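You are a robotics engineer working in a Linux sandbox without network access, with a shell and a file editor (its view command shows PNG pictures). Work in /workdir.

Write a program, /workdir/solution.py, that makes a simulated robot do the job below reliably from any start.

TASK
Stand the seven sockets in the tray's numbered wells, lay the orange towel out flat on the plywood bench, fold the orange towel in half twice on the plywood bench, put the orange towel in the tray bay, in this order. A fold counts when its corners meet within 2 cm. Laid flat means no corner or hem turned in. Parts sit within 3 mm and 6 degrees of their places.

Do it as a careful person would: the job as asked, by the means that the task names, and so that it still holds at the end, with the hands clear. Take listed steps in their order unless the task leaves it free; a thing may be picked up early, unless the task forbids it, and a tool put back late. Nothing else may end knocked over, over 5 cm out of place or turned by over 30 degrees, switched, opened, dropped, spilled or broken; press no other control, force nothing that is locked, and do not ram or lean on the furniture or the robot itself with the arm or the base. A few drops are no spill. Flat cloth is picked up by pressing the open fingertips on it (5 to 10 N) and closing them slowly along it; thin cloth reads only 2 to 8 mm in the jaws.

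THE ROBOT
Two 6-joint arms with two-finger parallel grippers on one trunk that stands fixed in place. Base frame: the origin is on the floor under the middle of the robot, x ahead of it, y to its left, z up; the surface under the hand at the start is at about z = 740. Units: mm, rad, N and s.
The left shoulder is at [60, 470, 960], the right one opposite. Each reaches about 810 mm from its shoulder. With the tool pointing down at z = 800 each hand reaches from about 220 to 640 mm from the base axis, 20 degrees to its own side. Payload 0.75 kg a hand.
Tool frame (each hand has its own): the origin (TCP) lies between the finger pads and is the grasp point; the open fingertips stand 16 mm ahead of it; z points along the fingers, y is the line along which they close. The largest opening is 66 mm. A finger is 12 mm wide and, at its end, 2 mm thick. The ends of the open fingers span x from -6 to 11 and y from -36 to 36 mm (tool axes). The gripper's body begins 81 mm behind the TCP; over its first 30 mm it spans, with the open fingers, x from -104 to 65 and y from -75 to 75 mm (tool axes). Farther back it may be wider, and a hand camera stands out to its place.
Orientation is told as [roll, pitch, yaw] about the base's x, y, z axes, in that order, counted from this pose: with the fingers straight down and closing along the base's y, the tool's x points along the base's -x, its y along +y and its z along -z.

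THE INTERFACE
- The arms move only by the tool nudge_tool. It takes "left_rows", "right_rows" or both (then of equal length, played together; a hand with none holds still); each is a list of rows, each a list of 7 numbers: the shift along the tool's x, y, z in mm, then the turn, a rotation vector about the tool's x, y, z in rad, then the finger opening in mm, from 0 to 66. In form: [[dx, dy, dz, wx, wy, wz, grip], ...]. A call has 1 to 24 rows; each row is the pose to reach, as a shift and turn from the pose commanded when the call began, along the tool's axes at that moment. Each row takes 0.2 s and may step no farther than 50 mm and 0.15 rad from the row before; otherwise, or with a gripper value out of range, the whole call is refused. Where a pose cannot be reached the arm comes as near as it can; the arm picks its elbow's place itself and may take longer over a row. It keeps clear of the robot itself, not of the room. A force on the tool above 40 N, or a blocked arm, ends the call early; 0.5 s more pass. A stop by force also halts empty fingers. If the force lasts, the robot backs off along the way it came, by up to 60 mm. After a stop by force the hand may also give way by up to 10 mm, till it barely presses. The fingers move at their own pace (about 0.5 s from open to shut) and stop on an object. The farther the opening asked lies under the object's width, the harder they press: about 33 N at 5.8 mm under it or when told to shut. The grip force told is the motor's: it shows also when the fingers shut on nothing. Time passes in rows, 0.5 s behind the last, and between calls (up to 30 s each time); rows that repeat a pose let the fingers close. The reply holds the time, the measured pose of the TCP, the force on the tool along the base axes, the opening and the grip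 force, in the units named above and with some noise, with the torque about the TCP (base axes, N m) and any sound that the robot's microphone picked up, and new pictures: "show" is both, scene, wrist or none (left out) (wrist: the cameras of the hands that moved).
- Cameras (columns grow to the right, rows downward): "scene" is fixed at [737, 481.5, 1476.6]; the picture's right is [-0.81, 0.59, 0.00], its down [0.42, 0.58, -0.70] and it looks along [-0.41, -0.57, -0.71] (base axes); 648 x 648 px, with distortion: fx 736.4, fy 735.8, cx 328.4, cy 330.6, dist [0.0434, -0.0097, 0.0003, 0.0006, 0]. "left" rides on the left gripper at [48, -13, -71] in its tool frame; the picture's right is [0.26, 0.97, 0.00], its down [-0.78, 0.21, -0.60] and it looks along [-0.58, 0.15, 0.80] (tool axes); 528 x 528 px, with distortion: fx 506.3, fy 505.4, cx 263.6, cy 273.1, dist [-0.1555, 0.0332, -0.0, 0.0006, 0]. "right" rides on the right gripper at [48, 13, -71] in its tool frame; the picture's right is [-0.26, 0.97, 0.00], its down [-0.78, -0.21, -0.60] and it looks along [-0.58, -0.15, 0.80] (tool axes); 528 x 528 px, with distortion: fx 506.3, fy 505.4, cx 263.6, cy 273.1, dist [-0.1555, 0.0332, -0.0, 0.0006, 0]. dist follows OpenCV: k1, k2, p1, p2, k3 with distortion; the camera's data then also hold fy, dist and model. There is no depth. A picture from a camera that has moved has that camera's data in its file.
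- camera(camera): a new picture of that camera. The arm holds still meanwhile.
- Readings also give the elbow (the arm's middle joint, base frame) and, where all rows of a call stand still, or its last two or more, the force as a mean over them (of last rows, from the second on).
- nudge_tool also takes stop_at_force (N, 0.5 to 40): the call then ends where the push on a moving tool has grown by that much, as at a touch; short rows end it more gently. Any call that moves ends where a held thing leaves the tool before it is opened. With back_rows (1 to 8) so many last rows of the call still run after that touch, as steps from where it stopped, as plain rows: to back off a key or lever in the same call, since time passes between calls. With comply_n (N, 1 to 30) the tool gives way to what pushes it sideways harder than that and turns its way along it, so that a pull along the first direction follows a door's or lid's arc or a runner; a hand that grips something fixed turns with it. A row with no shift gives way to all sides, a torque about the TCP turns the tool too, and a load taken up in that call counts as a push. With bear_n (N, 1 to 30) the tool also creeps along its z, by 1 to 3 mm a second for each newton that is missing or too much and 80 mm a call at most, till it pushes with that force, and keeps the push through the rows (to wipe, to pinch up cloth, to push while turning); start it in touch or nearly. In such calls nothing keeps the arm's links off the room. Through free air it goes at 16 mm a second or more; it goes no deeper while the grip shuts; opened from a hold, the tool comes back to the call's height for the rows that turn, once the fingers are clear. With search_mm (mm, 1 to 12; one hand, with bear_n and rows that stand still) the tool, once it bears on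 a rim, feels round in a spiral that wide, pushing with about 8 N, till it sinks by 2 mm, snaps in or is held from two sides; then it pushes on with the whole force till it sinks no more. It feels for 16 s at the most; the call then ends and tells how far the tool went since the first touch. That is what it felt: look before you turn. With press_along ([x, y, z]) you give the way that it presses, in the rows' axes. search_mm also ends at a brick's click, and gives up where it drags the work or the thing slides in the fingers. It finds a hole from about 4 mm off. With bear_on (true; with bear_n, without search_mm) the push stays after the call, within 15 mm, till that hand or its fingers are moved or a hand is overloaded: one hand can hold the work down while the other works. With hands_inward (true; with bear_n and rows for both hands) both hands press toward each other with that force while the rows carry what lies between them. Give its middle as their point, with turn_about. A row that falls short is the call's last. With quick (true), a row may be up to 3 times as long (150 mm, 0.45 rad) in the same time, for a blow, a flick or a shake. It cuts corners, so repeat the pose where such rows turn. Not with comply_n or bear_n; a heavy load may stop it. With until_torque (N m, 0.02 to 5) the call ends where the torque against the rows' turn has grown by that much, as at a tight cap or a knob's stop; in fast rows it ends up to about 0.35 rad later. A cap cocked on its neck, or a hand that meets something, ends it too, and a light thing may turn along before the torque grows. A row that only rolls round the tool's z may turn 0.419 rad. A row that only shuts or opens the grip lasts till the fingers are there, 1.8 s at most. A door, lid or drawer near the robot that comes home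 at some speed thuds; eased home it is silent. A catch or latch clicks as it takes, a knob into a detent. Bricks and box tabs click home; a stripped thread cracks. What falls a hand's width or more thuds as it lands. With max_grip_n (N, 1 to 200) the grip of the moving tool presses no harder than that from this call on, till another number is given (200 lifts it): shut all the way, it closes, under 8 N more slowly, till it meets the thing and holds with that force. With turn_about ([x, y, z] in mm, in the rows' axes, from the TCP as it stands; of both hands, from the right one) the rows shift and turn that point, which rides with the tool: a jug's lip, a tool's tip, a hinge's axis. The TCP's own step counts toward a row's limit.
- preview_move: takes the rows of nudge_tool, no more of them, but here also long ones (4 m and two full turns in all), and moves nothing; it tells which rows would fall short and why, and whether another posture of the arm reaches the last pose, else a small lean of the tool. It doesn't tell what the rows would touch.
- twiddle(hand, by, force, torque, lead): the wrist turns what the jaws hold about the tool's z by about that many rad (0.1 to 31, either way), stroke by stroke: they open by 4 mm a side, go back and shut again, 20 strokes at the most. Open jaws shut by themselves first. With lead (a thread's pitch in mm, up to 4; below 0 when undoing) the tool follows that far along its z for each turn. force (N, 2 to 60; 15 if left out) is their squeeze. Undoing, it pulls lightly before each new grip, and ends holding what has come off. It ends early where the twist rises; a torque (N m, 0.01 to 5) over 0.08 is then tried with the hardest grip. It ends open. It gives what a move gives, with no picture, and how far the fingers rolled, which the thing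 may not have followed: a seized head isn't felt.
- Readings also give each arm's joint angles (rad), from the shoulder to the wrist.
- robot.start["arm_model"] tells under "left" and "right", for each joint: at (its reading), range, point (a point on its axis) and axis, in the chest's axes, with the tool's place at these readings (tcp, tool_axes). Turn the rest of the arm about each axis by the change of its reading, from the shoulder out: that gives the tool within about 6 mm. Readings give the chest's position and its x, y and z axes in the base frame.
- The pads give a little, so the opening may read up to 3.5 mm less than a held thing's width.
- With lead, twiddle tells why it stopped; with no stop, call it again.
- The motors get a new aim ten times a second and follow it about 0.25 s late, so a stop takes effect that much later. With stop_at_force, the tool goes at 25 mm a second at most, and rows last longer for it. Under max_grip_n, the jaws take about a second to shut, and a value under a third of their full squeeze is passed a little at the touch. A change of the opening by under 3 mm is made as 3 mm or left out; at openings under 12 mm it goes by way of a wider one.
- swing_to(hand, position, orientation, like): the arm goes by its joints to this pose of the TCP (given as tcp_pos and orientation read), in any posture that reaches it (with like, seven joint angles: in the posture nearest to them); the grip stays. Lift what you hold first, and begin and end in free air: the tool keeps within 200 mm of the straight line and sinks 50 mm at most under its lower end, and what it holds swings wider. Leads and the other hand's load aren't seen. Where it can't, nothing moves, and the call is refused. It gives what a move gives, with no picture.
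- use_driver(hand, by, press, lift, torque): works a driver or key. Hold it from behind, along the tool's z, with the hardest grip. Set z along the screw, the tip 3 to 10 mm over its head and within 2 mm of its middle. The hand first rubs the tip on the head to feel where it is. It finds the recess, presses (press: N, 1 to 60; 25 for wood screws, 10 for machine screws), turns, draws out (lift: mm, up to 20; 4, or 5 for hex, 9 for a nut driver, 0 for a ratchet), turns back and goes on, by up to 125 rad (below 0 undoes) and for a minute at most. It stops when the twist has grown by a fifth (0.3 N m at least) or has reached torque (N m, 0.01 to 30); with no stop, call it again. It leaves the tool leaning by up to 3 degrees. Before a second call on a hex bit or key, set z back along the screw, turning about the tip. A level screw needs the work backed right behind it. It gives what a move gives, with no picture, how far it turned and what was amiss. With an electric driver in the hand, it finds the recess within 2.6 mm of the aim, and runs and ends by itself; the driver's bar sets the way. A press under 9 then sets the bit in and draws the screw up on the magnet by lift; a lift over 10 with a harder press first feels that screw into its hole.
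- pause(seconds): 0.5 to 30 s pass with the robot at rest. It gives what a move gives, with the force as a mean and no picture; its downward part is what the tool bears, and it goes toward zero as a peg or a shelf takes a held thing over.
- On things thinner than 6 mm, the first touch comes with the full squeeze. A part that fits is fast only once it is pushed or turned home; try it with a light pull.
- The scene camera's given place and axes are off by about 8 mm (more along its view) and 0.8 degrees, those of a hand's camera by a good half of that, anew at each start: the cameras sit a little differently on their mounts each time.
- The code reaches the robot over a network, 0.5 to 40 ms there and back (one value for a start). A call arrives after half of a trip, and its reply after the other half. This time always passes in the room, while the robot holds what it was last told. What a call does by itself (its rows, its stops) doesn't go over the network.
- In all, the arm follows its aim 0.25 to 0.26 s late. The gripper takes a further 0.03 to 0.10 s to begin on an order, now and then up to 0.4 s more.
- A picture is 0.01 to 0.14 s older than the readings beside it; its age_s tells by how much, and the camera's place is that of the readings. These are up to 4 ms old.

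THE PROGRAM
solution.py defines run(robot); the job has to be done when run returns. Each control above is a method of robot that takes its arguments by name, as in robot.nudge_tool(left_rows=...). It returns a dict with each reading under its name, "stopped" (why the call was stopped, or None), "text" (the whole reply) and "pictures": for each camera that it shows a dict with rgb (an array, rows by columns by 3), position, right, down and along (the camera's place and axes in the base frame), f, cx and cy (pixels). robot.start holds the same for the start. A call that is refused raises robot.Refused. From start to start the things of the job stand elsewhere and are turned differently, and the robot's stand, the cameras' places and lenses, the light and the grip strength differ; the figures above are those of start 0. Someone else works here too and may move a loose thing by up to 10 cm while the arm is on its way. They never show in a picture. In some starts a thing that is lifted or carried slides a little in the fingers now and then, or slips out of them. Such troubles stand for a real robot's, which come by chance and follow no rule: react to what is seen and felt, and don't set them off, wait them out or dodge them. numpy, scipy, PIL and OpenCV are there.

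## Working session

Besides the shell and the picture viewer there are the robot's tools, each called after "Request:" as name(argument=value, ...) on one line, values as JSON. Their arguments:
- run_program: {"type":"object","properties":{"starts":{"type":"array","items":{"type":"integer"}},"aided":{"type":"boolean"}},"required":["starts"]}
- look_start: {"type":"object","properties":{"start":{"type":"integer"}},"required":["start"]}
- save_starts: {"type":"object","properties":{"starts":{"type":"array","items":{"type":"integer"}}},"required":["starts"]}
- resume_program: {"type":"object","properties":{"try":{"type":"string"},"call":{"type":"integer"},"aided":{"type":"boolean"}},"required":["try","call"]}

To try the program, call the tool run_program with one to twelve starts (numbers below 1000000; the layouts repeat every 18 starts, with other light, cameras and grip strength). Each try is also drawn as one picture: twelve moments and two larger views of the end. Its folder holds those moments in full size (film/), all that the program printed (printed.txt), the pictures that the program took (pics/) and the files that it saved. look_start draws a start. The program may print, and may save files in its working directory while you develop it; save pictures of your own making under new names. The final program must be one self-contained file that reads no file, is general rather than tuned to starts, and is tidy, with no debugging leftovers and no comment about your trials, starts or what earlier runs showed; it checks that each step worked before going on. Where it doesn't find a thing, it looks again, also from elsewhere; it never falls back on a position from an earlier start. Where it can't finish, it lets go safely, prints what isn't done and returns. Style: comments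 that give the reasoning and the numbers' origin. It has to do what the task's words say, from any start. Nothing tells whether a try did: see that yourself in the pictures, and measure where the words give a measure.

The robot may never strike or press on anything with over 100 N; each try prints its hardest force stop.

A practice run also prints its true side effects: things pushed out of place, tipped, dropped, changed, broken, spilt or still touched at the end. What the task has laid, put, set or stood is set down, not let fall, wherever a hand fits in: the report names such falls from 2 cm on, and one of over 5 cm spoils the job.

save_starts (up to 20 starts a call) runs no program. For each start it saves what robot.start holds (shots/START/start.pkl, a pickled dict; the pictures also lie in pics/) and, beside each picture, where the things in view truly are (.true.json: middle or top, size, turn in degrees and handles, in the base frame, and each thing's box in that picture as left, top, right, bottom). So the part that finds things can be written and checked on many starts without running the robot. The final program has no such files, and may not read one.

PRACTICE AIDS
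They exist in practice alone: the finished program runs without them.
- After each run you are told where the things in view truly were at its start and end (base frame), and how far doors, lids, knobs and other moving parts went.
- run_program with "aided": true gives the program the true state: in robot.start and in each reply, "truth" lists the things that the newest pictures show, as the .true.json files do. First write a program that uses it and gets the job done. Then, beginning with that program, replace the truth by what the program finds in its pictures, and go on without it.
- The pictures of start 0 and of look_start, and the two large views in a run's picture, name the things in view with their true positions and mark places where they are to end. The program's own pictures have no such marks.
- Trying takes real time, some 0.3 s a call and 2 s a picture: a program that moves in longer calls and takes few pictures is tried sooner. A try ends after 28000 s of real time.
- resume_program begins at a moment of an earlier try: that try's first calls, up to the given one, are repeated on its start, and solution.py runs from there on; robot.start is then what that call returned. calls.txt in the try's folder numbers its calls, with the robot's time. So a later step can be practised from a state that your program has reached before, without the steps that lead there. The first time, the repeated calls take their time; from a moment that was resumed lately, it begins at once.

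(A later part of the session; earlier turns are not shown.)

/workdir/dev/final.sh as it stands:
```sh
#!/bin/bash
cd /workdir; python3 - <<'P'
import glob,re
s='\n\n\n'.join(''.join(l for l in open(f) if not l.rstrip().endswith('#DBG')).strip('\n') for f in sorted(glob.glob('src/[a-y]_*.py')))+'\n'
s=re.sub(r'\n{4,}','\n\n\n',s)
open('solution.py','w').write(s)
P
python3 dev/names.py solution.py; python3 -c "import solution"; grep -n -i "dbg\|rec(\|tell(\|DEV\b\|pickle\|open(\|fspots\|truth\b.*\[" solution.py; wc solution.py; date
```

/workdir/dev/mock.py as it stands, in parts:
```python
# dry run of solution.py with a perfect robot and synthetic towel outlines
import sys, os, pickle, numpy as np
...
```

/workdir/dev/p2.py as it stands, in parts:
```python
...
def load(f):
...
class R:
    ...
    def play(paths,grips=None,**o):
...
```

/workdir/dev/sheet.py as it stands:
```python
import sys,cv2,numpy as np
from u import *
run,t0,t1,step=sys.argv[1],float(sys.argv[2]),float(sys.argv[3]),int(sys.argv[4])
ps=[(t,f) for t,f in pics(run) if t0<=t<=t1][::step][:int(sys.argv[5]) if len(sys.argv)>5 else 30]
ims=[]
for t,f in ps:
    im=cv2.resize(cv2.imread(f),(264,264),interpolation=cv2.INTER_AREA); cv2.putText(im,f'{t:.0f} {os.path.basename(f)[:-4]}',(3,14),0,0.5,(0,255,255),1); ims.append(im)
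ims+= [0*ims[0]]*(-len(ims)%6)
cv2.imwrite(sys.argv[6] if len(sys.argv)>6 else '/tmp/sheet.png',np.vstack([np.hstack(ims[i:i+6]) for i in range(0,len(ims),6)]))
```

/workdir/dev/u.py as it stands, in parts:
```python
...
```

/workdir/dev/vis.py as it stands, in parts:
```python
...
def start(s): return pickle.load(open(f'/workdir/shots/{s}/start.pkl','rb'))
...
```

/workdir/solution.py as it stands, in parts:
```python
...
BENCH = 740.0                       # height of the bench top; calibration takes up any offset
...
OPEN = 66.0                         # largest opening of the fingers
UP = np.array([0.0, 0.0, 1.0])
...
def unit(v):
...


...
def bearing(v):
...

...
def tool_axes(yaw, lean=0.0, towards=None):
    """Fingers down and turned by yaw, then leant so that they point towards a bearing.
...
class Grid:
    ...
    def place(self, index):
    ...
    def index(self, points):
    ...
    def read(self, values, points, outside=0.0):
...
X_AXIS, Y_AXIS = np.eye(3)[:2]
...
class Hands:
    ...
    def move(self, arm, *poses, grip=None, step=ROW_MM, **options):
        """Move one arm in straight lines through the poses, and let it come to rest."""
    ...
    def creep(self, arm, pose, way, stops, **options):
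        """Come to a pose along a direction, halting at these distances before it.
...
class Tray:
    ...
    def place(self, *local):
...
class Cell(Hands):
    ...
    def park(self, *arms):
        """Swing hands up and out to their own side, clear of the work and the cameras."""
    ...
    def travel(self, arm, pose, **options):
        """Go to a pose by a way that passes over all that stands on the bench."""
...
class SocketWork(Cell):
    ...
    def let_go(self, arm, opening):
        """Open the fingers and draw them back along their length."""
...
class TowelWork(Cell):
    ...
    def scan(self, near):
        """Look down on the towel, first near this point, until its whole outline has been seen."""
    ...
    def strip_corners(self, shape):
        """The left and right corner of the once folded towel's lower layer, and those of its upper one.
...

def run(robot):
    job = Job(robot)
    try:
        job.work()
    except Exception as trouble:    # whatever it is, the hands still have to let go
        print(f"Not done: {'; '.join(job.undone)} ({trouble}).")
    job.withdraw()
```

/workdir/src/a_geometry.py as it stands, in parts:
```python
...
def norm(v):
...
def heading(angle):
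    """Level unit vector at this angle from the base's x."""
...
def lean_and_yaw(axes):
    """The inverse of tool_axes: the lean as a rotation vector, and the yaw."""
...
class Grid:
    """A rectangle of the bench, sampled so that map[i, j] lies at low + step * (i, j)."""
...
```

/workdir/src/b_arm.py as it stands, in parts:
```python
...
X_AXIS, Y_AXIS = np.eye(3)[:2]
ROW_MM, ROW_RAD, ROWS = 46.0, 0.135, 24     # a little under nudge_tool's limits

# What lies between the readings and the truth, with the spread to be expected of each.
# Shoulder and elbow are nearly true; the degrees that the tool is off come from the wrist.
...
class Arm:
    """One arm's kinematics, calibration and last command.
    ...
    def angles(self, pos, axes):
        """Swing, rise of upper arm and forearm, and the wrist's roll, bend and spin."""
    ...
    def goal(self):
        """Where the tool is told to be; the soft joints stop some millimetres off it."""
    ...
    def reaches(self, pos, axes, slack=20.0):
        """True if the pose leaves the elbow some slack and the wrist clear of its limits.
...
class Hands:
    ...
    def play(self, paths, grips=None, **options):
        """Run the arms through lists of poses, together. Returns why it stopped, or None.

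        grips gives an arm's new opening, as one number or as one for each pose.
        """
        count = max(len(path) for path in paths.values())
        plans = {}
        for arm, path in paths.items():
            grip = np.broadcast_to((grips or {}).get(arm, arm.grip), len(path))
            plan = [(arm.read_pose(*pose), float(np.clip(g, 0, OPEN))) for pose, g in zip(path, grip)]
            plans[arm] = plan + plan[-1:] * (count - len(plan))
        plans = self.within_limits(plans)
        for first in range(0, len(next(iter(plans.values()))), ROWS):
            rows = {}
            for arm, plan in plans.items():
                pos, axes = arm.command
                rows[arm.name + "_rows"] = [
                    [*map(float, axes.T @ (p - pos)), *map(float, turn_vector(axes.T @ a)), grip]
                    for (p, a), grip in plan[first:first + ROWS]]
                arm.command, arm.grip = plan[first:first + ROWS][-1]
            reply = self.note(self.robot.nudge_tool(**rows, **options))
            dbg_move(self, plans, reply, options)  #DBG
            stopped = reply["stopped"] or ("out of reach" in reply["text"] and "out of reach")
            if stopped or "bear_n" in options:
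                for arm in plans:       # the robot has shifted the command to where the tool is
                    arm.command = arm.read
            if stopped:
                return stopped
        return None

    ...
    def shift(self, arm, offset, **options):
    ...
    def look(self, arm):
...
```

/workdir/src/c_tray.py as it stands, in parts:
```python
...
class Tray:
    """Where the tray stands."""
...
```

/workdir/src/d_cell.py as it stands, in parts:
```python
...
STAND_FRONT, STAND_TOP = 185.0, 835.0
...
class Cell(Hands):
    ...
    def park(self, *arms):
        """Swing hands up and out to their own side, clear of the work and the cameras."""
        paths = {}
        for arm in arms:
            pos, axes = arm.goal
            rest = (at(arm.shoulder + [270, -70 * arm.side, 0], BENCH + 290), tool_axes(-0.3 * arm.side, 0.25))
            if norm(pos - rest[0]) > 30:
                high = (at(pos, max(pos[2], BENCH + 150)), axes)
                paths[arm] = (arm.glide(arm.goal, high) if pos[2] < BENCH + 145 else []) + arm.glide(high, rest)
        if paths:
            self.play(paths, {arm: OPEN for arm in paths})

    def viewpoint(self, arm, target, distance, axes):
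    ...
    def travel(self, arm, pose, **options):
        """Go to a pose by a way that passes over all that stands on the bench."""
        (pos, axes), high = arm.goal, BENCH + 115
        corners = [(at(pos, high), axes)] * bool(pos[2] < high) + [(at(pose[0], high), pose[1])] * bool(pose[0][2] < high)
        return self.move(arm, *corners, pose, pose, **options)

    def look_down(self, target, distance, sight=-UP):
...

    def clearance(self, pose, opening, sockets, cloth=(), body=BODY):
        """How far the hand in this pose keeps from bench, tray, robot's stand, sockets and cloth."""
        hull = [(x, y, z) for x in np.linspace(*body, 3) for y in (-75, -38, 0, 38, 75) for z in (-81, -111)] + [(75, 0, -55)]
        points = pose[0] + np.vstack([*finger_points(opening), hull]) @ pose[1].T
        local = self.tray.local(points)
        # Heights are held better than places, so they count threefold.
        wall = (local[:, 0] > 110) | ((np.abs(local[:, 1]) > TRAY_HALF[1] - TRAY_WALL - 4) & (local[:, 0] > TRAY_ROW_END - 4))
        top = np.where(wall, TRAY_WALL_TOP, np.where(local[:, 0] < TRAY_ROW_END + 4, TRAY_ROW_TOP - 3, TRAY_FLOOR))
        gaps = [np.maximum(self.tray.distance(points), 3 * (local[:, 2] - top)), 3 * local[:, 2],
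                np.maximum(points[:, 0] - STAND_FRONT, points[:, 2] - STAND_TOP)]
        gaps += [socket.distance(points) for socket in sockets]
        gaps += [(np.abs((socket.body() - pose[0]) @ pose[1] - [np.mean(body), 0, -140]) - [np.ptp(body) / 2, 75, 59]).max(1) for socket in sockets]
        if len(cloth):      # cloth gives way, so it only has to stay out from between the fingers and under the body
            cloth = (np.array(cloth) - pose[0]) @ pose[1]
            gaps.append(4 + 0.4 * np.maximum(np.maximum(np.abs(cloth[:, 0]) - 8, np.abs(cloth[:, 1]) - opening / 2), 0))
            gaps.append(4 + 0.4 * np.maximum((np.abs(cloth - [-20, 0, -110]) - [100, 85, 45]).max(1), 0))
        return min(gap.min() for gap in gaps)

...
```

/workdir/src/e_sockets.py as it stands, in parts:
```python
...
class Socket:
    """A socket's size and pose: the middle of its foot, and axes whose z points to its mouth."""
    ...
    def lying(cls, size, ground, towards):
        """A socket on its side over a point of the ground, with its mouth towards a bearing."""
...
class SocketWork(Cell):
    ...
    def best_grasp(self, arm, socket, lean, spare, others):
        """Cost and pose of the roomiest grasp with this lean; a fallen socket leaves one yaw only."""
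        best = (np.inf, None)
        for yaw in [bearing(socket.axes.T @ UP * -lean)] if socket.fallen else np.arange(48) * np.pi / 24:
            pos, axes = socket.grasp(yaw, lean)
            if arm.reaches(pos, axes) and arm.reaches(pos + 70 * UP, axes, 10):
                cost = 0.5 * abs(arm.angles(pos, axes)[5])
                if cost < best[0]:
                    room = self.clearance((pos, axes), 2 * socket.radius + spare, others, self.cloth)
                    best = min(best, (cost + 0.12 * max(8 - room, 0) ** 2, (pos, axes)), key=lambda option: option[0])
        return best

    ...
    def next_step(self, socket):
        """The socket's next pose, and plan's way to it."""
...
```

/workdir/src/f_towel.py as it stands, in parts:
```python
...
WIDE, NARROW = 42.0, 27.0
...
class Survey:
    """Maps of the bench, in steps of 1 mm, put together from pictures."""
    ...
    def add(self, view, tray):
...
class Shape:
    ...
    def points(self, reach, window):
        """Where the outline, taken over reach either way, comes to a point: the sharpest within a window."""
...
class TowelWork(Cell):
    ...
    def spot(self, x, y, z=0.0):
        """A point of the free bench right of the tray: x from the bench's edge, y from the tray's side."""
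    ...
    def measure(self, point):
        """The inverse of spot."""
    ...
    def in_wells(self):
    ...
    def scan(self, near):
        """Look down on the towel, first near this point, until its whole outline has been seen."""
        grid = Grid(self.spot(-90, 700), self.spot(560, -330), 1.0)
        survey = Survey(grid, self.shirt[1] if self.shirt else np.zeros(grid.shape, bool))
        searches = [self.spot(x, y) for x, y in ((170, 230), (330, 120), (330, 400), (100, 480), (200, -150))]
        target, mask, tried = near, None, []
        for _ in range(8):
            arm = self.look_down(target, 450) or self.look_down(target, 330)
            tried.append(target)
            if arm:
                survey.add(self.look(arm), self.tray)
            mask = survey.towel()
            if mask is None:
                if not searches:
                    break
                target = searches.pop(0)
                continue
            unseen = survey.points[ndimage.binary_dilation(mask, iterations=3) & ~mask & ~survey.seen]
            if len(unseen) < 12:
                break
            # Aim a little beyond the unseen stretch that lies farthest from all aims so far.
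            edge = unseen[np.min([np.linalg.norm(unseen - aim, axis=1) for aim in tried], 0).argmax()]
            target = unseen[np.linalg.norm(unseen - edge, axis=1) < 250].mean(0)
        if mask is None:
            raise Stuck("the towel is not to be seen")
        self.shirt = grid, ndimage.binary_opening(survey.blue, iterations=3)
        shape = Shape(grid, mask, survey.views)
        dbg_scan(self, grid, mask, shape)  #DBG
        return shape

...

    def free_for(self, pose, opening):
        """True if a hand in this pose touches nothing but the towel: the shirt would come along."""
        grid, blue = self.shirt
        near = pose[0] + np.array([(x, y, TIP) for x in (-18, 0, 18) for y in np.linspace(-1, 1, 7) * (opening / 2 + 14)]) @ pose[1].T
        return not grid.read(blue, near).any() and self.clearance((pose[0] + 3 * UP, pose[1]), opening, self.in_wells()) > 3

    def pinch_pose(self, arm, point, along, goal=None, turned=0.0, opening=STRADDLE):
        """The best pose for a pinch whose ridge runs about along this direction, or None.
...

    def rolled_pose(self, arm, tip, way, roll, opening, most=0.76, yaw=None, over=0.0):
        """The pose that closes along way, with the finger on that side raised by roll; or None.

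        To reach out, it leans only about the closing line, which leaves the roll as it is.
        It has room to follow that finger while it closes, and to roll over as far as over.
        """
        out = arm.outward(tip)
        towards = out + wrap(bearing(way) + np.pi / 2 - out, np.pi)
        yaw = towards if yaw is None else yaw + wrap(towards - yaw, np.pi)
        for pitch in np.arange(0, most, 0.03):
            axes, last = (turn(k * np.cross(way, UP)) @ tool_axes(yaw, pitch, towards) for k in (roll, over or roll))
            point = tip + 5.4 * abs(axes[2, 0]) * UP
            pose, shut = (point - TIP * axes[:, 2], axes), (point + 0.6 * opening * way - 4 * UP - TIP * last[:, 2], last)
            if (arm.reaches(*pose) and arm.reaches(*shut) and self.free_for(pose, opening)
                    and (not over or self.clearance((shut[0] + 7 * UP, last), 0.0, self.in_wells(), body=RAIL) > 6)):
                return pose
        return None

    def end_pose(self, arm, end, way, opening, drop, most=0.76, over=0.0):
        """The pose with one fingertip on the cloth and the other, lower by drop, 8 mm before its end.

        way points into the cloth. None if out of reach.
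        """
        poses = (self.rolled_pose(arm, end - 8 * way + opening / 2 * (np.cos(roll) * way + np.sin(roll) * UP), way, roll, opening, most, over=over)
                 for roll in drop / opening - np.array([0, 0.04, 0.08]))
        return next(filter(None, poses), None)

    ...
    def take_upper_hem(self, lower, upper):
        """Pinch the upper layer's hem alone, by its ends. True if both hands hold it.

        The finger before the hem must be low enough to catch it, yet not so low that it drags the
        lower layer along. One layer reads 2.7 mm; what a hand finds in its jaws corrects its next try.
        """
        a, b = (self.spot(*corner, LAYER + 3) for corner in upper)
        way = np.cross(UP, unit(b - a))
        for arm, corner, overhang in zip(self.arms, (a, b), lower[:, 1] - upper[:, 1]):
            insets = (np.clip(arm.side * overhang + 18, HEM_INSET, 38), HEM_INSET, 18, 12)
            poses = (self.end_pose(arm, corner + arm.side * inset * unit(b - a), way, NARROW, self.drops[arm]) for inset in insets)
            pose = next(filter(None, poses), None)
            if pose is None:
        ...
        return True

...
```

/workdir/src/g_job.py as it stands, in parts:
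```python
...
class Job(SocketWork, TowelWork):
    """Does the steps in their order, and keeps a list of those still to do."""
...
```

```bash
cd /workdir/dev; cat > p3.py <<'P'
from p2 import *
cal,tr=pickle.load(open('/tmp/cal583.pkl','rb'))
c=S.Job(R('066_start583',583)); c.tray=S.Tray(*tr)
for a,(e,cp) in zip(c.arms,cal): a.errors=e; a.camera_pos=cp
g=S.Grid(c.spot(-90,700),c.spot(560,-330),1.0); c.shirt=(g,np.zeros(g.shape,bool))
ahead=S.heading(c.tray.yaw); orig=S.Arm.reaches
for slack,most in((20,.76),(12,.76),(6,.76),(20,.86),(12,.86),(6,.86)):
    S.Arm.reaches=lambda s,p,a,sl=slack:orig(s,p,a,sl)
    print(slack,most,[(y,max([x for x in range(20,160,4) if c.end_pose(c.left,c.spot(x,y,9),ahead,S.NARROW,2.0,most)],default=0)) for y in (40,50,60,70,80)])
S.Arm.reaches=orig
p=c.end_pose(c.left,c.spot(76,50,9),ahead,S.NARROW,2.0); print(p,c.left.angles(*p),S.lean_and_yaw(p[1]),S.norm(p[0]-200*p[1][:,2]-c.left.shoulder),c.clearance((p[0]+3*S.UP,p[1]),27,c.in_wells()))
print(c.robot.start['arm_model']['left']['range'])
# later episodes
P=c.robot.p; c.look_down=lambda *a:c.right
print([(round(t),f.split('_')[-1][0]) for t,f in P if 2560<t<2700 or 3100<t<3215])
P
timeout 250 python3 p3.py; awk '$2+0>2130 && $2+0<2225' ../runs/066_start583/calls.txt | awk '{printf "%s:%s ",$2,substr($4,1,1)}'
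```

```text
20 0.76 [(40, 96), (50, 84), (60, 64), (70, 52), (80, 36)]
12 0.76 [(40, 96), (50, 88), (60, 64), (70, 52), (80, 40)]
6 0.76 [(40, 100), (50, 88), (60, 64), (70, 52), (80, 44)]
20 0.86 [(40, 96), (50, 84), (60, 64), (70, 52), (80, 48)]
12 0.86 [(40, 96), (50, 88), (60, 64), (70, 52), (80, 52)]
6 0.86 [(40, 100), (50, 88), (60, 64), (70, 52), (80, 52)]
(array([ 334.04, -164.05,  765.91]), array([[ 0.05,  1.  ,  0.06],
       [ 0.79, -0.  , -0.61],
       [-0.61,  0.07, -0.79]])) [-1.1   0.25 -0.38 -0.42  0.6   0.77] (array([-0.66, -0.06,  0.  ]), -1.5965760011146026) 575.8399881178316 7.5271151604935085
[[-3.05433, 3.05433], [-1.81514, 1.22173], [0.0, 0.0], [0.03491, 3.10669], [-3.05433, 3.05433], [-1.8326, 2.19911], [-3.05433, 3.05433]]
[(2564, 'r'), (2567, 'r'), (2570, 'r'), (2573, 'r'), (2639, 'r'), (2641, 'r'), (2643, 'r'), (2647, 'r'), (2649, 'r'), (2652, 'r'), (2654, 'r'), (2657, 'r'), (2660, 'r'), (2662, 'r'), (2664, 'r'), (2667, 'r'), (2670, 'r'), (2672, 'r'), (2675, 'r'), (2678, 'r'), (2681, 'r'), (2683, 'r'), (2685, 'r'), (2688, 'r'), (2691, 'r'), (2693, 'r'), (2696, 'r'), (2699, 'r'), (3154, 'r'), (3156, 'r'), (3158, 'r'), (3161, 'r'), (3164, 'r'), (3166, 'r'), (3168, 'r'), (3171, 'r'), (3174, 'r'), (3176, 'r'), (3178, 'r'), (3181, 'r'), (3184, 'r'), (3186, 'r'), (3188, 'r'), (3192, 'r'), (3194, 'r'), (3197, 'r'), (3199, 'r'), (3202, 'r'), (3205, 'r'), (3207, 'r'), (3209, 'r'), (3212, 'r')]
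2130.8:n 2135.5:n 2138.9:n 2140.1:p 2141.7:n 2142.9:p 2145.9:n 2147.1:n 2148.2:p 2149.9:n 2151.6:n 2152.9:n 2154.1:n 2156.4:n 2157.8:n 2161.2:n 2163.9:n 2163.9:c 2165.9:n 2165.9:c 2168.1:n 2168.1:c 2171.2:n 2171.2:c 2174.0:n 2174.0:c 2176.2:n 2176.2:c 2178.4:n 2178.4:c 2181.5:n 2181.5:c 2184.3:n 2184.3:c 2186.5:n 2186.5:c 2188.6:n 2188.7:c 2191.8:n 2191.8:c 2194.6:n 2194.6:c 2196.5:n 2196.6:c 2198.7:n 2198.8:c 2201.9:n 2201.9:c 2204.6:n 2204.7:c 2206.8:n 2206.8:c 2209.0:n 2209.0:c 2212.1:n 2212.2:c 2214.9:n 2214.9:c 2217.1:n 2217.1:c 2219.3:n 2219.3:c 2222.4:n 2222.4:c 
```

```bash
cd /workdir; python3 - <<'P'
src=open('solution_066.py').read()
src=src[:src.index('def run(robot):')]+'''def run(robot):
    np.set_printoptions(precision=2, suppress=True, linewidth=200)
    c = Job(robot); arm = c.left
    raw = robot.nudge_tool
    class W:
        start = robot.start
        def nudge_tool(self, **k):
            r = raw(**k); print("  t", r["t"], "stopped", r["stopped"], "|", r["text"][:330].replace("\\n", " / "), np.array(r["left_joint angles"])); return r
    c.robot = W()
    c.park(*c.arms)
    def fix(a):
        u, _, v = np.linalg.svd(np.array(a)); return u @ v
    over = (np.array([342.7, -3.4, 827.6]), fix([[0.67012, 0.00067, 0.74221], [0.01791, -0.99973, -0.01531], [0.74197, 0.02361, -0.67005]]))
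    low = (np.array([341.0, -9.8, 766.1]), fix([[0.67653, 0.00362, 0.7364], [0.03738, -0.99881, -0.02942], [0.73549, 0.04737, -0.67587]]))
    c.move(arm, (over[0] + [0, 0, 60], tool_axes(np.pi / 2, 0)))
    c.move(arm, over); print("over", arm.read[0])
    c.creep(arm, low, -UP, (30, 12, 3, -2)); print("low", arm.read[0])
    c.let_go(arm, 30); print("let go", arm.read[0], arm.angles(*arm.read))
    for name, d in dict(up=UP, fwd=X_AXIS, back=-X_AXIS, left=Y_AXIS, right=-Y_AXIS, upfwd=unit(UP + X_AXIS)).items():
        print(name, robot.preview_move(left_rows=[[*map(float, arm.command[1].T @ d * k), 0, 0, 0, 66] for k in (15, 30, 45)])["text"][:400])
    print("travel", c.travel(arm, (np.array([330., 200, 950]), tool_axes(0, 0))), arm.read[0])
    try:
        r = robot.swing_to(hand="left", position=[330, 300, 1000], orientation=[0, 0, 0]); print("swing", r["text"][:400])
    except robot.Refused as e:
        print("refused", e)
'''
open('solution.py','w').write(src)
P
python3 -c "import solution"
```

```text
(no output)
```

Request:
run_program(starts=[632], aided=true)

```text
start 632: the program ran to its end; ended at 25 s after 18 calls; force stops 0; side effects: none; picture: runs/068_start632/film.png
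truly, at the start (base frame, mm): eleven millimetre socket middle [325.0, -57.0, 758.0], turned 30.0 degrees; thirteen millimetre socket middle [354.0, 191.0, 759.0], turned 61.0 degrees; fifteen millimetre socket middle [308.0, 195.0, 760.0], turned 0.0 degrees; seventeen millimetre socket middle [377.0, 263.0, 760.0], turned -69.0 degrees; nineteen millimetre socket middle [338.0, 6.0, 761.0], turned 1.0 degrees; twenty-two millimetre socket middle [383.0, 71.0, 762.0], turned 100.0 degrees; twenty-four millimetre socket middle [395.0, -58.0, 762.0], turned -160.0 degrees; orange towel middle [556.0, -116.0, 761.0], its own corners [[589.0, -135.0, 743.0], [633.0, -26.0, 743.0], [396.0, -118.0, 745.0], [583.0, -251.0, 743.0]], 27% lying open; plywood bench top [650.0, 10.0, 740.0], turned 90.0 degrees; tray bay top [577.0, 173.0, 748.0], turned -90.0 degrees; call-out tray middle [552.0, 173.0, 760.0], turned -90.0 degrees
truly, at the end (base frame, mm): eleven millimetre socket middle [328.0, -63.0, 758.0], turned 30.0 degrees; thirteen millimetre socket middle [354.0, 191.0, 759.0], turned 61.0 degrees; fifteen millimetre socket middle [308.0, 195.0, 760.0], turned 0.0 degrees; seventeen millimetre socket middle [377.0, 263.0, 760.0], turned -69.0 degrees; nineteen millimetre socket middle [351.0, 27.0, 761.0], turned 92.0 degrees; twenty-two millimetre socket middle [386.0, 75.0, 762.0], turned 95.0 degrees; twenty-four millimetre socket middle [395.0, -58.0, 762.0], turned -160.0 degrees; orange towel middle [556.0, -116.0, 761.0], its own corners [[589.0, -135.0, 743.0], [633.0, -26.0, 743.0], [396.0, -118.0, 745.0], [583.0, -251.0, 743.0]], 27% lying open; plywood bench top [650.0, 10.0, 740.0], turned 90.0 degrees; tray bay top [577.0, 173.0, 748.0], turned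 -90.0 degrees; red tape gun middle [508.0, 419.0, 769.0], turned 2.0 degrees; call-out tray middle [552.0, 173.0, 760.0], turned -90.0 degrees; blue t-shirt middle [527.0, -592.0, 768.0], its own corners (two of the hem, then the upper outer ends) [[441.0, -593.0, 741.0], [552.0, -556.0, 741.0], [426.0, -733.0, 748.0], [479.0, -472.0, 741.0]], the middle of its top edge [669.0, -656.0, 742.0], 21% lying open
t 21.4 stopped None | t: 21.4 / left_tcp_pos: [340.4, -12.2, 761.7] / left_orientation: [0.059, 0.824, -3.103] / left_ft_force: [0.4, 0.1, 0.4] / left_mean force: [-0.59, 1.39, 3.79] / left_torque: [0.06, -0.09, 0.05] / left_finger_gap: 30.4 / left_grasp_force: 0.0 / left_joint angles: [1.297, 0.902, 0.0, 1.407, -1.11, 0.895, -1.068] / left_elbow: [134.1, 208.0, 1099. [ 1.3   0.9   0.    1.41 -1.11  0.9  -1.07]
  t 22.1 stopped None | t: 22.1 / left_tcp_pos: [340.1, -11.8, 761.2] / left_orientation: [0.059, 0.822, -3.103] / left_ft_force: [0.2, -0.6, 1.1] / left_torque: [0.01, -0.07, -0.01] / left_finger_gap: 30.4 / left_grasp_force: 0.1 / left_joint angles: [1.297, 0.902, 0.0, 1.407, -1.107, 0.895, -1.068] / left_elbow: [134.1, 208.0, 1099.0] / left hand out of reach, approac [ 1.3   0.9   0.    1.41 -1.11  0.9  -1.07]
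let go [340.1 -11.8 761.2] [-1.3   0.47 -0.74  1.11  0.89  1.07]
up left hand would fall short: row 1, 2, 3 (row 1: the arm would meet the robot's body; short by 14.0 mm and 0.0 rad; no clear posture reaches the last pose from here; it does with the tool turned by [0.0, -0.262, 0.017] rad about the base axes)
fwd every row is in reach
back left hand would fall short: row 1, 2, 3 (row 1: the arm would meet the robot's body; short by 15.0 mm and 0.0 rad; no clear posture reaches the last pose from here)
left every row is in reach
right left hand would fall short: row 3 (row 3: the arm would meet the robot's body; short by 5.0 mm and 0.0 rad; no clear posture reaches the last pose from here; it does with the tool turned by [0.0, 0.262, -0.017] rad about the base axes)
upfwd every row is in reach
  t 22.9 stopped None | t: 22.9 / left_tcp_pos: [339.8, -10.9, 760.1] / left_orientation: [0.054, 0.821, -3.107] / left_ft_force: [1.2, -0.7, -0.2] / left_torque: [0.0, -0.05, 0.0] / left_finger_gap: 30.4 / left_grasp_force: 0.1 / left_joint angles: [1.297, 0.902, 0.0, 1.41, -1.107, 0.895, -1.068] / left_elbow: [134.1, 208.0, 1099.0] / left hand out of reach, approached [ 1.3   0.9   0.    1.41 -1.11  0.9  -1.07]
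travel out of reach [339.8 -10.9 760.1]
swing t: 24.8
left_tcp_pos: [331.1, 299.1, 992.7]
left_orientation: [0.01, 0.014, -0.011]
left_ft_force: [1.6, -0.8, 0.1]
left_torque: [-0.03, -0.08, -0.01]
left_finger_gap: 30.4
left_grasp_force: 0.1
left_joint angles: [0.564, -0.089, 0.0, 1.901, -0.002, 1.347, 0.553]
left_elbow: [87.0, 453.0, 1264.2]
right_tcp_pos: [331.7, -401.4, 1028.5]
right_orientation: [0.012, -0.246, 0.295]
right_ft_force: [0.1,
```

```bash
cd /workdir; cp solution_066.py solution.py; cd dev; cat > p4.py <<'P'
from p2 import *
cal,tr=pickle.load(open('/tmp/cal583.pkl','rb'))
c=S.Job(R('066_start583',583)); c.tray=S.Tray(*tr)
for a,(e,cp) in zip(c.arms,cal): a.errors=e; a.camera_pos=cp
g=S.Grid(c.spot(-90,700),c.spot(560,-330),1.0); c.shirt=(g,np.zeros(g.shape,bool))
ahead=S.heading(c.tray.yaw); orig=S.Arm.reaches
def show(n): print(n,[(y,max([x for x in range(20,160,4) if c.end_pose(c.left,c.spot(x,y,9),ahead,S.NARROW,2.0)],default=0)) for y in (30,40,50,60,70,80)])
show('as is')
cl=c.clearance
c.clearance=lambda pose,o,s,cloth=(),body=None:cl(pose,o,s,body=S.RAIL); show('rail only')
c.clearance=lambda pose,o,s,cloth=(),body=None:cl(pose,o,[]); show('no sockets')
c.clearance=lambda *a,**k:99; show('reach only')
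S.Arm.reaches=lambda s,p,a,sl=10:orig(s,p,a,sl); show('reach only, slack 10')
c.clearance=lambda pose,o,s,cloth=(),body=None:cl(pose,o,s,body=S.RAIL); show('rail only, slack 10')
c.clearance=cl; S.Arm.reaches=orig
P=c.robot.p; c.look_down=lambda *a:c.right; c.right.gap=66
for t0 in (2639,3154):
    c.robot.i=next(i for i,(t,f) in enumerate(P) if t>=t0-0.6); c.hems=np.array([43.,43]); c.shirt=None
    sh=c.scan(c.spot(120,240)); print(t0,np.ravel(c.strip_corners(sh)))
P
timeout 250 python3 p4.py & python3 sheet.py 066_start632 290 900 4 36 /tmp/s1.png; wait
```

```text
as is [(30, 96), (40, 96), (50, 84), (60, 64), (70, 52), (80, 36)]
rail only [(30, 96), (40, 104), (50, 92), (60, 76), (70, 56), (80, 36)]
no sockets [(30, 120), (40, 104), (50, 92), (60, 76), (70, 56), (80, 36)]
reach only [(30, 124), (40, 108), (50, 92), (60, 76), (70, 56), (80, 36)]
reach only, slack 10 [(30, 128), (40, 112), (50, 96), (60, 80), (70, 60), (80, 40)]
rail only, slack 10 [(30, 100), (40, 108), (50, 96), (60, 80), (70, 60), (80, 40)]
2639 [ 35.12  35.13  60.06 466.03  95.62  29.63  75.56 463.03]
3154 [ 36.3   36.45  51.22 469.45  82.8   32.74  81.72 465.45]
```

View /tmp/s1.png

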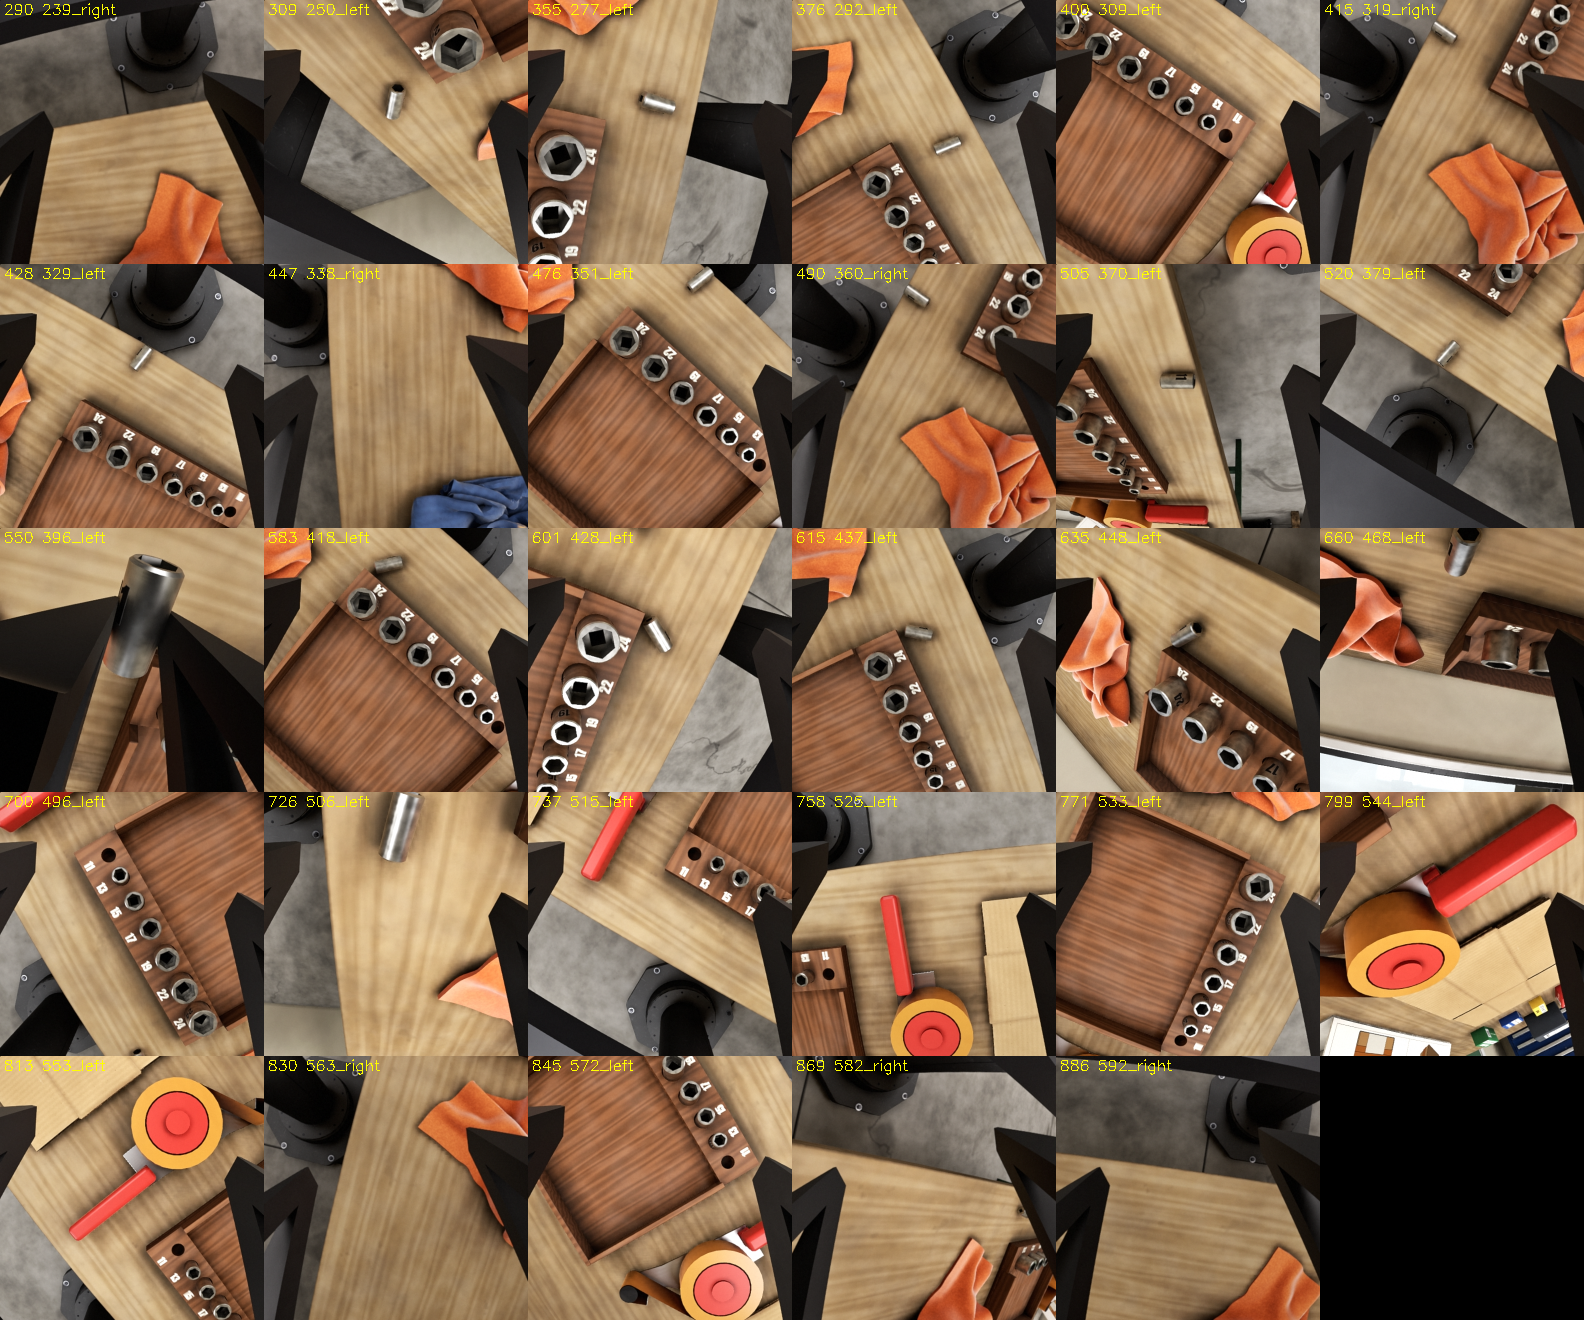

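View /workdir/runs/068_start632/film.png

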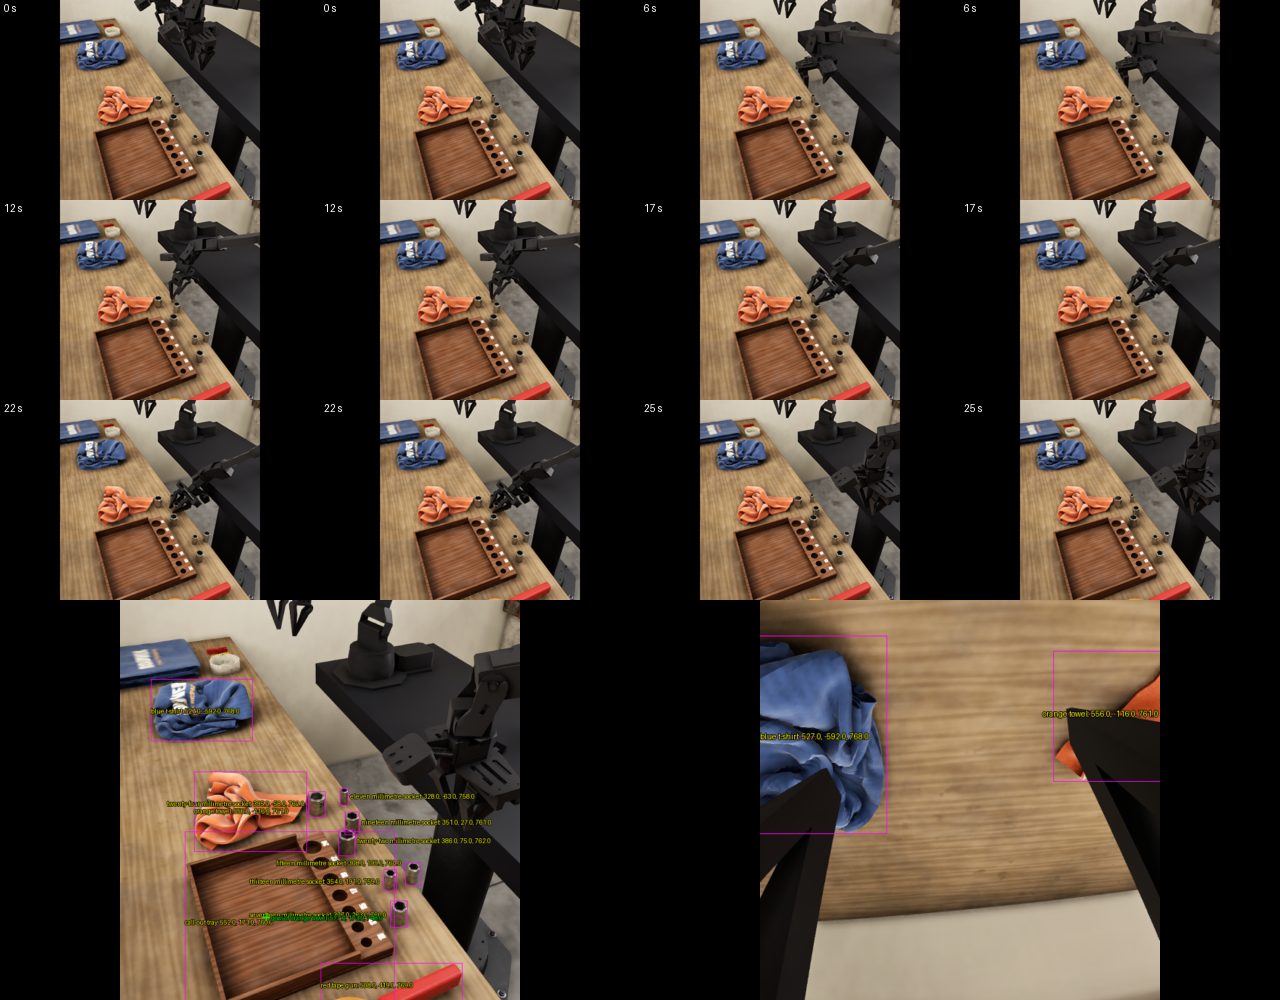

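```bash
cd /workdir; cp -r src src_bak_0748; python3 - <<'P'
import re
def sub(f,a,b):
    s=open(f).read(); assert s.count(a)==1,(f,a,s.count(a)); open(f,'w').write(s.replace(a,b))
D,E,F='src/d_cell.py','src/e_sockets.py','src/f_towel.py'
# 1. a hand that the robot's own body holds fast
sub(D,'''        paths = {}
        for arm in arms:
            pos, axes = arm.goal
            rest =''','''        paths = {}
        for arm in arms:
            pos, axes = arm.goal
            rest =''')
sub(D,'''        if paths:
            self.play(paths, {arm: OPEN for arm in paths})
''','''        starts = {arm: arm.goal[0] for arm in paths}
        if paths and self.play(paths, {arm: OPEN for arm in paths}) == OUT_OF_REACH:
            self.park(*[arm for arm in paths if self.work_free(arm, starts[arm])])

    def work_free(self, arm, start):
        """Raise a low hand that could not leave start. True if it was held fast, and is free now.

        The robot keeps clear of its own stand; with the hand's back end under that, only forwards is open.
        """
        if norm(arm.goal[0] - start) > 40 or arm.goal[0][2] > BENCH + 110:
            return False
        ways = ((30, 0, 80), (55, 0, 80), (80, 0, 80), (50, 60 * arm.side, 80))
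        return any(not self.shift(arm, way, step=20) for way in ways)
''')
sub(D,'''        return self.move(arm, *corners, pose, pose, **options)
''','''        stopped = self.move(arm, *corners, pose, pose, **options)
        return self.travel(arm, pose, **options) if stopped == OUT_OF_REACH and corners and self.work_free(arm, pos) else stopped
''')
sub('src/b_arm.py','''("out of reach" in reply["text"] and "out of reach")''','''(OUT_OF_REACH in reply["text"] and OUT_OF_REACH)''')
sub('src/b_arm.py','''# a little under nudge_tool's limits
''','''# a little under nudge_tool's limits
OUT_OF_REACH = "out of reach"               # how a reply tells that a row fell short
''')
# 2. room to the stand when a socket is righted
sub(D,'def clearance(self, pose, opening, sockets, cloth=(), body=BODY):','def clearance(self, pose, opening, sockets, cloth=(), body=BODY, front=STAND_FRONT):')
sub(D,'points[:, 0] - STAND_FRONT,','points[:, 0] - front,')
sub(E,'''        best = (np.inf, None)
        for yaw in [bearing(socket.axes.T''','''        # Leant far, the hand's back end sinks beside the robot's stand, which the robot gives a wide berth.
        best, front = (np.inf, None), STAND_FRONT + 15 * (abs(lean) > 0.7)
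        for yaw in [bearing(socket.axes.T''')
sub(E,'2 * socket.radius + spare, others, self.cloth)','2 * socket.radius + spare, others, self.cloth, front=front)')
# 3. one grid for all scans
sub(F,'''        grid = Grid(self.spot(-90, 700), self.spot(560, -330), 1.0)
''','''        grid = self.shirt[0] if self.shirt else Grid(self.spot(-90, 700), self.spot(560, -330), 1.0)
''')
# 4. the upper hem beside the sockets
sub(F,'def free_for(self, pose, opening):','def free_for(self, pose, opening, body=BODY):')
sub(F,'pose[1]), opening, self.in_wells()) > 3\n\n    def pinch_pose','pose[1]), opening, self.in_wells(), body=body) > 3\n\n    def pinch_pose')
sub(F,'most=0.76, yaw=None, over=0.0):','most=0.76, yaw=None, over=0.0, body=BODY):')
sub(F,'arm.reaches(*shut) and self.free_for(pose, opening)','arm.reaches(*shut) and self.free_for(pose, opening, body)')
sub(F,'def end_pose(self, arm, end, way, opening, drop, most=0.76, over=0.0):','def end_pose(self, arm, end, way, opening, drop, most=0.76, over=0.0, body=BODY):')
sub(F,'''        poses = (self.rolled_pose(arm, end - 8 * way + opening / 2 * (np.cos(roll) * way + np.sin(roll) * UP), way, roll, opening, most, over=over)
                 for roll''','''        poses = (self.rolled_pose(arm, end - 8 * way + opening / 2 * (np.cos(roll) * way + np.sin(roll) * UP),
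                                  way, roll, opening, most, over=over, body=body)
                 for roll''')
sub(F,'''            poses = (self.end_pose(arm, corner + arm.side * inset * unit(b - a), way, NARROW, self.drops[arm]) for inset in insets)
''','''            # At full stretch the left hand leans over the sockets; only its rail is wide enough to meet them.
            poses = (self.end_pose(arm, corner + arm.side * inset * unit(b - a), way, NARROW, self.drops[arm], body=body)
                     for body in (BODY, RAIL) for inset in insets)
''')
P
dev/final.sh; cp solution.py solution_069.py
for d in runs/064_* runs/065_* runs/066_*; do s=${d##*start}; echo "$((s%18)) $s $(tail -1 $d/calls.txt | awk '{print $2}') $(grep -o 'after [0-9]* s' $d/printed.txt | tr -d 'afters ' | tr '\n' ' ')"; done | sort -n
cd dev; cat > p5.py <<'P'
from p2 import *
import solution_069 as N, time
cal,tr=pickle.load(open('/tmp/cal583.pkl','rb'))
def mk(M,tr):
    c=M.Job(R('066_start583',583)); c.tray=M.Tray(*tr)
    for a,(e,cp) in zip(c.arms,cal): a.errors=e; a.camera_pos=cp
    g=M.Grid(c.spot(-90,700),c.spot(560,-330),1.0); c.shirt=(g,np.zeros(g.shape,bool)); return c
if sys.argv[1]=='hem':
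  E=[([[52.35,30.9],[58.91,463.9]],[[86.35,34.9],[83.91,469.88]]),([[35.33,35.42],[54.23,465.23]],[[77.33,37.92],[80.23,471.23]]),([[35.12,35.13],[60.06,466.03]],[[95.62,29.63],[75.56,463.03]]),([[36.3,36.45],[51.22,469.45]],[[82.8,32.74],[81.72,465.45]])]
  for M in (S,N):
    for d in ((0,0),(-3,-3),(0,-4),(3,-3)):
        c=mk(M,np.add(tr,(*d,0))); c.pinch=lambda *a:True; c.left.gap=c.right.gap=2.7
        print(M.__name__,d,[c.take_upper_hem(*(np.array(k)+[-d[0],d[1]] for k in e)) for e in E])
else:
  for M in (N,):
    for t in ((552,173,0),(502,223,0),(502,23,0)):
        c=mk(M,t); c.seated=set(M.SIZES)-{11}; out=[]
        for k in (0,3,6):
            s=M.Socket.lying(11,c.tray.place(-190,-150,0),k*np.pi/4); c.loose=[s]; t0=time.time(); steps=[]
            for _ in range(3):
                g,(cost,arm,a,b)=c.next_step(s); steps.append((g.foot[:2].round().tolist(),round(M.bearing(g.axes[:,2]),1) if g.fallen else 'up',round(cost,1)))
                if not g.fallen or arm is None: break
                s=g; c.loose=[s]
            print(M.__name__,t,k,steps,round(time.time()-t0,1),flush=True)
P
timeout 100 python3 p5.py hem & timeout 45 python3 p5.py sock; wait
```

```text
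  2437  17980 134559 solution.py
0 270 746.1 
1 379 3391.2 862 1397 2122 2907 
1 541 757.7 
2 344 874.2 
2 632 1320.1 
3 291 1519.0 793 
4 400 1674.7 683 
4 562 668.3 
5 329 786.0 
6 438 1510.4 805 
6 600 676.5 
7 223 1647.2 917 
7 583 3413.8 1173 16 1459 2222 2699 3212 
8 458 1010.1 
9 423 3108.5 825 1682 2220 
9 621 1369.1 755 
10 478 892.7 
11 317 836.2 
12 498 798.1 
13 247 714.9 
14 374 1348.8 684 
15 267 991.7 
16 520 871.6 
17 539 2007.9 694 1508 
solution_069 (552, 173, 0) 0 [([380.0, -0.0], 3.1, np.float64(1.6)), ([362.0, 0.0], 'up', np.float64(1.5))] 0.5
solution_069 (552, 173, 0) 3 [([380.0, -0.0], 3.1, np.float64(0.6)), ([362.0, 0.0], 'up', np.float64(1.5))] 0.5
solution_066 (0, 0) [False, True, False, True]
solution_066 (-3, -3) [False, True, False, True]
solution_066 (0, -4) [True, True, False, True]
solution_066 (3, -3) [False, True, False, True]
solution_069 (0, 0) [True, True, True, True]
solution_069 (-3, -3) [True, True, True, True]
solution_069 (0, -4) [True, True, True, True]
solution_069 (3, -3) [True, True, True, True]
solution_069 (552, 173, 0) 6 [([380.0, -0.0], 3.1, np.float64(0.8)), ([362.0, 0.0], 'up', np.float64(1.5))] 0.5
solution_069 (502, 223, 0) 0 [([299.0, 13.0], -0.8, np.float64(0.6)), ([312.0, 0.0], 'up', np.float64(1.5))] 1.7
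solution_069 (502, 223, 0) 3 [([299.0, 13.0], -0.8, np.float64(1.5)), ([312.0, 0.0], 'up', np.float64(1.5))] 0.5
solution_069 (502, 223, 0) 6 [([299.0, 13.0], -0.8, np.float64(0.4)), ([312.0, 0.0], 'up', np.float64(1.5))] 0.5
solution_069 (502, 23, 0) 0 [([299.0, -87.0], -0.8, np.float64(1.3)), ([312.0, -50.0], 'up', np.float64(3.0))] 4.3
solution_069 (502, 23, 0) 3 [([299.0, -87.0], -0.8, np.float64(1.6)), ([312.0, -50.0], 'up', np.float64(3.0))] 5.2
solution_069 (502, 23, 0) 6 [([299.0, -87.0], -0.8, np.float64(1.0)), ([312.0, -50.0], 'up', np.float64(3.0))] 3.3
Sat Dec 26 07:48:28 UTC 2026
```

```bash
cd /workdir/dev; awk '$2+0>1290 && $2+0<1400' ../runs/066_start583/calls.txt | awk '{printf "%s:%s ",$2,substr($4,1,1)}'; echo; cat > p6.py <<'P'
import sys; sys.argv=['','none']
from p2 import *
import solution_069 as N
cal,tr=pickle.load(open('/tmp/cal583.pkl','rb'))
def mk(M,tr):
    c=M.Job(R('066_start583',583)); c.tray=M.Tray(*tr)
    for a,(e,cp) in zip(c.arms,cal): a.errors=e; a.camera_pos=cp
    g=M.Grid(c.spot(-90,700),c.spot(560,-330),1.0); c.shirt=(g,np.zeros(g.shape,bool)); return c
E=[([[52.35,30.9],[58.91,463.9]],[[86.35,34.9],[83.91,469.88]]),([[35.33,35.42],[54.23,465.23]],[[77.33,37.92],[80.23,471.23]]),([[35.12,35.13],[60.06,466.03]],[[95.62,29.63],[75.56,463.03]]),([[36.3,36.45],[51.22,469.45]],[[82.8,32.74],[81.72,465.45]])]
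for M in (S,N):
    for drop in (0,0.5,2,3.5):
        c=mk(M,tr); c.pinch=lambda *a:True; c.left.gap=c.right.gap=2.7; c.drops[c.left]=drop
        print(M.__name__,drop,[c.take_upper_hem(*(np.array(k) for k in e)) for e in E])
c=mk(S,tr); P=c.robot.p; g=c.shirt[0]; sv=S.Survey(g,c.shirt[1]); c.right.gap=66
for i,(t,f) in enumerate(P):
    if 1900<t<2167 and 'right' in f:
        c.robot.i=i; sv.add(c.look(c.right),c.tray)
b=S.ndimage.binary_opening(sv.blue,iterations=3); m=np.array([c.measure(p) for p in sv.points[b][::20]]); print(len(m),m[:,1].min(), (m[:,1]<300).sum())
P
timeout 100 python3 p6.py
```

```text
1295.1:n 1299.1:n 1300.0:n 1301.0:n 1301.9:n 1303.6:n 1308.0:n 1313.1:n 1314.3:n 1315.2:n 1316.2:n 1317.9:n 1327.0:n 1330.4:n 1331.6:p 1333.2:n 1334.4:p 1337.4:n 1338.6:n 1339.6:p 1341.3:n 1342.7:n 1344.0:n 1345.1:n 1347.5:n 1348.9:n 1352.5:n 1355.3:n 1355.3:c 1357.3:n 1357.3:c 1359.5:n 1359.5:c 1362.7:n 1362.7:c 1367.3:n 1371.2:n 1372.2:n 1373.2:n 1374.1:n 1378.5:n 1385.2:n 1386.6:n 1390.4:n 1393.5:n 1393.6:c 1396.1:n 1396.2:c 1398.9:n 1399.0:c 
solution_066 0 [False, False, False, False]
solution_066 0.5 [False, False, False, False]
solution_066 2 [False, True, False, True]
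solution_066 3.5 [True, True, True, True]
solution_069 0 [True, True, False, True]
solution_069 0.5 [True, True, False, True]
solution_069 2 [True, True, True, True]
solution_069 3.5 [True, True, True, True]
1740 493.86774298981334 0
```

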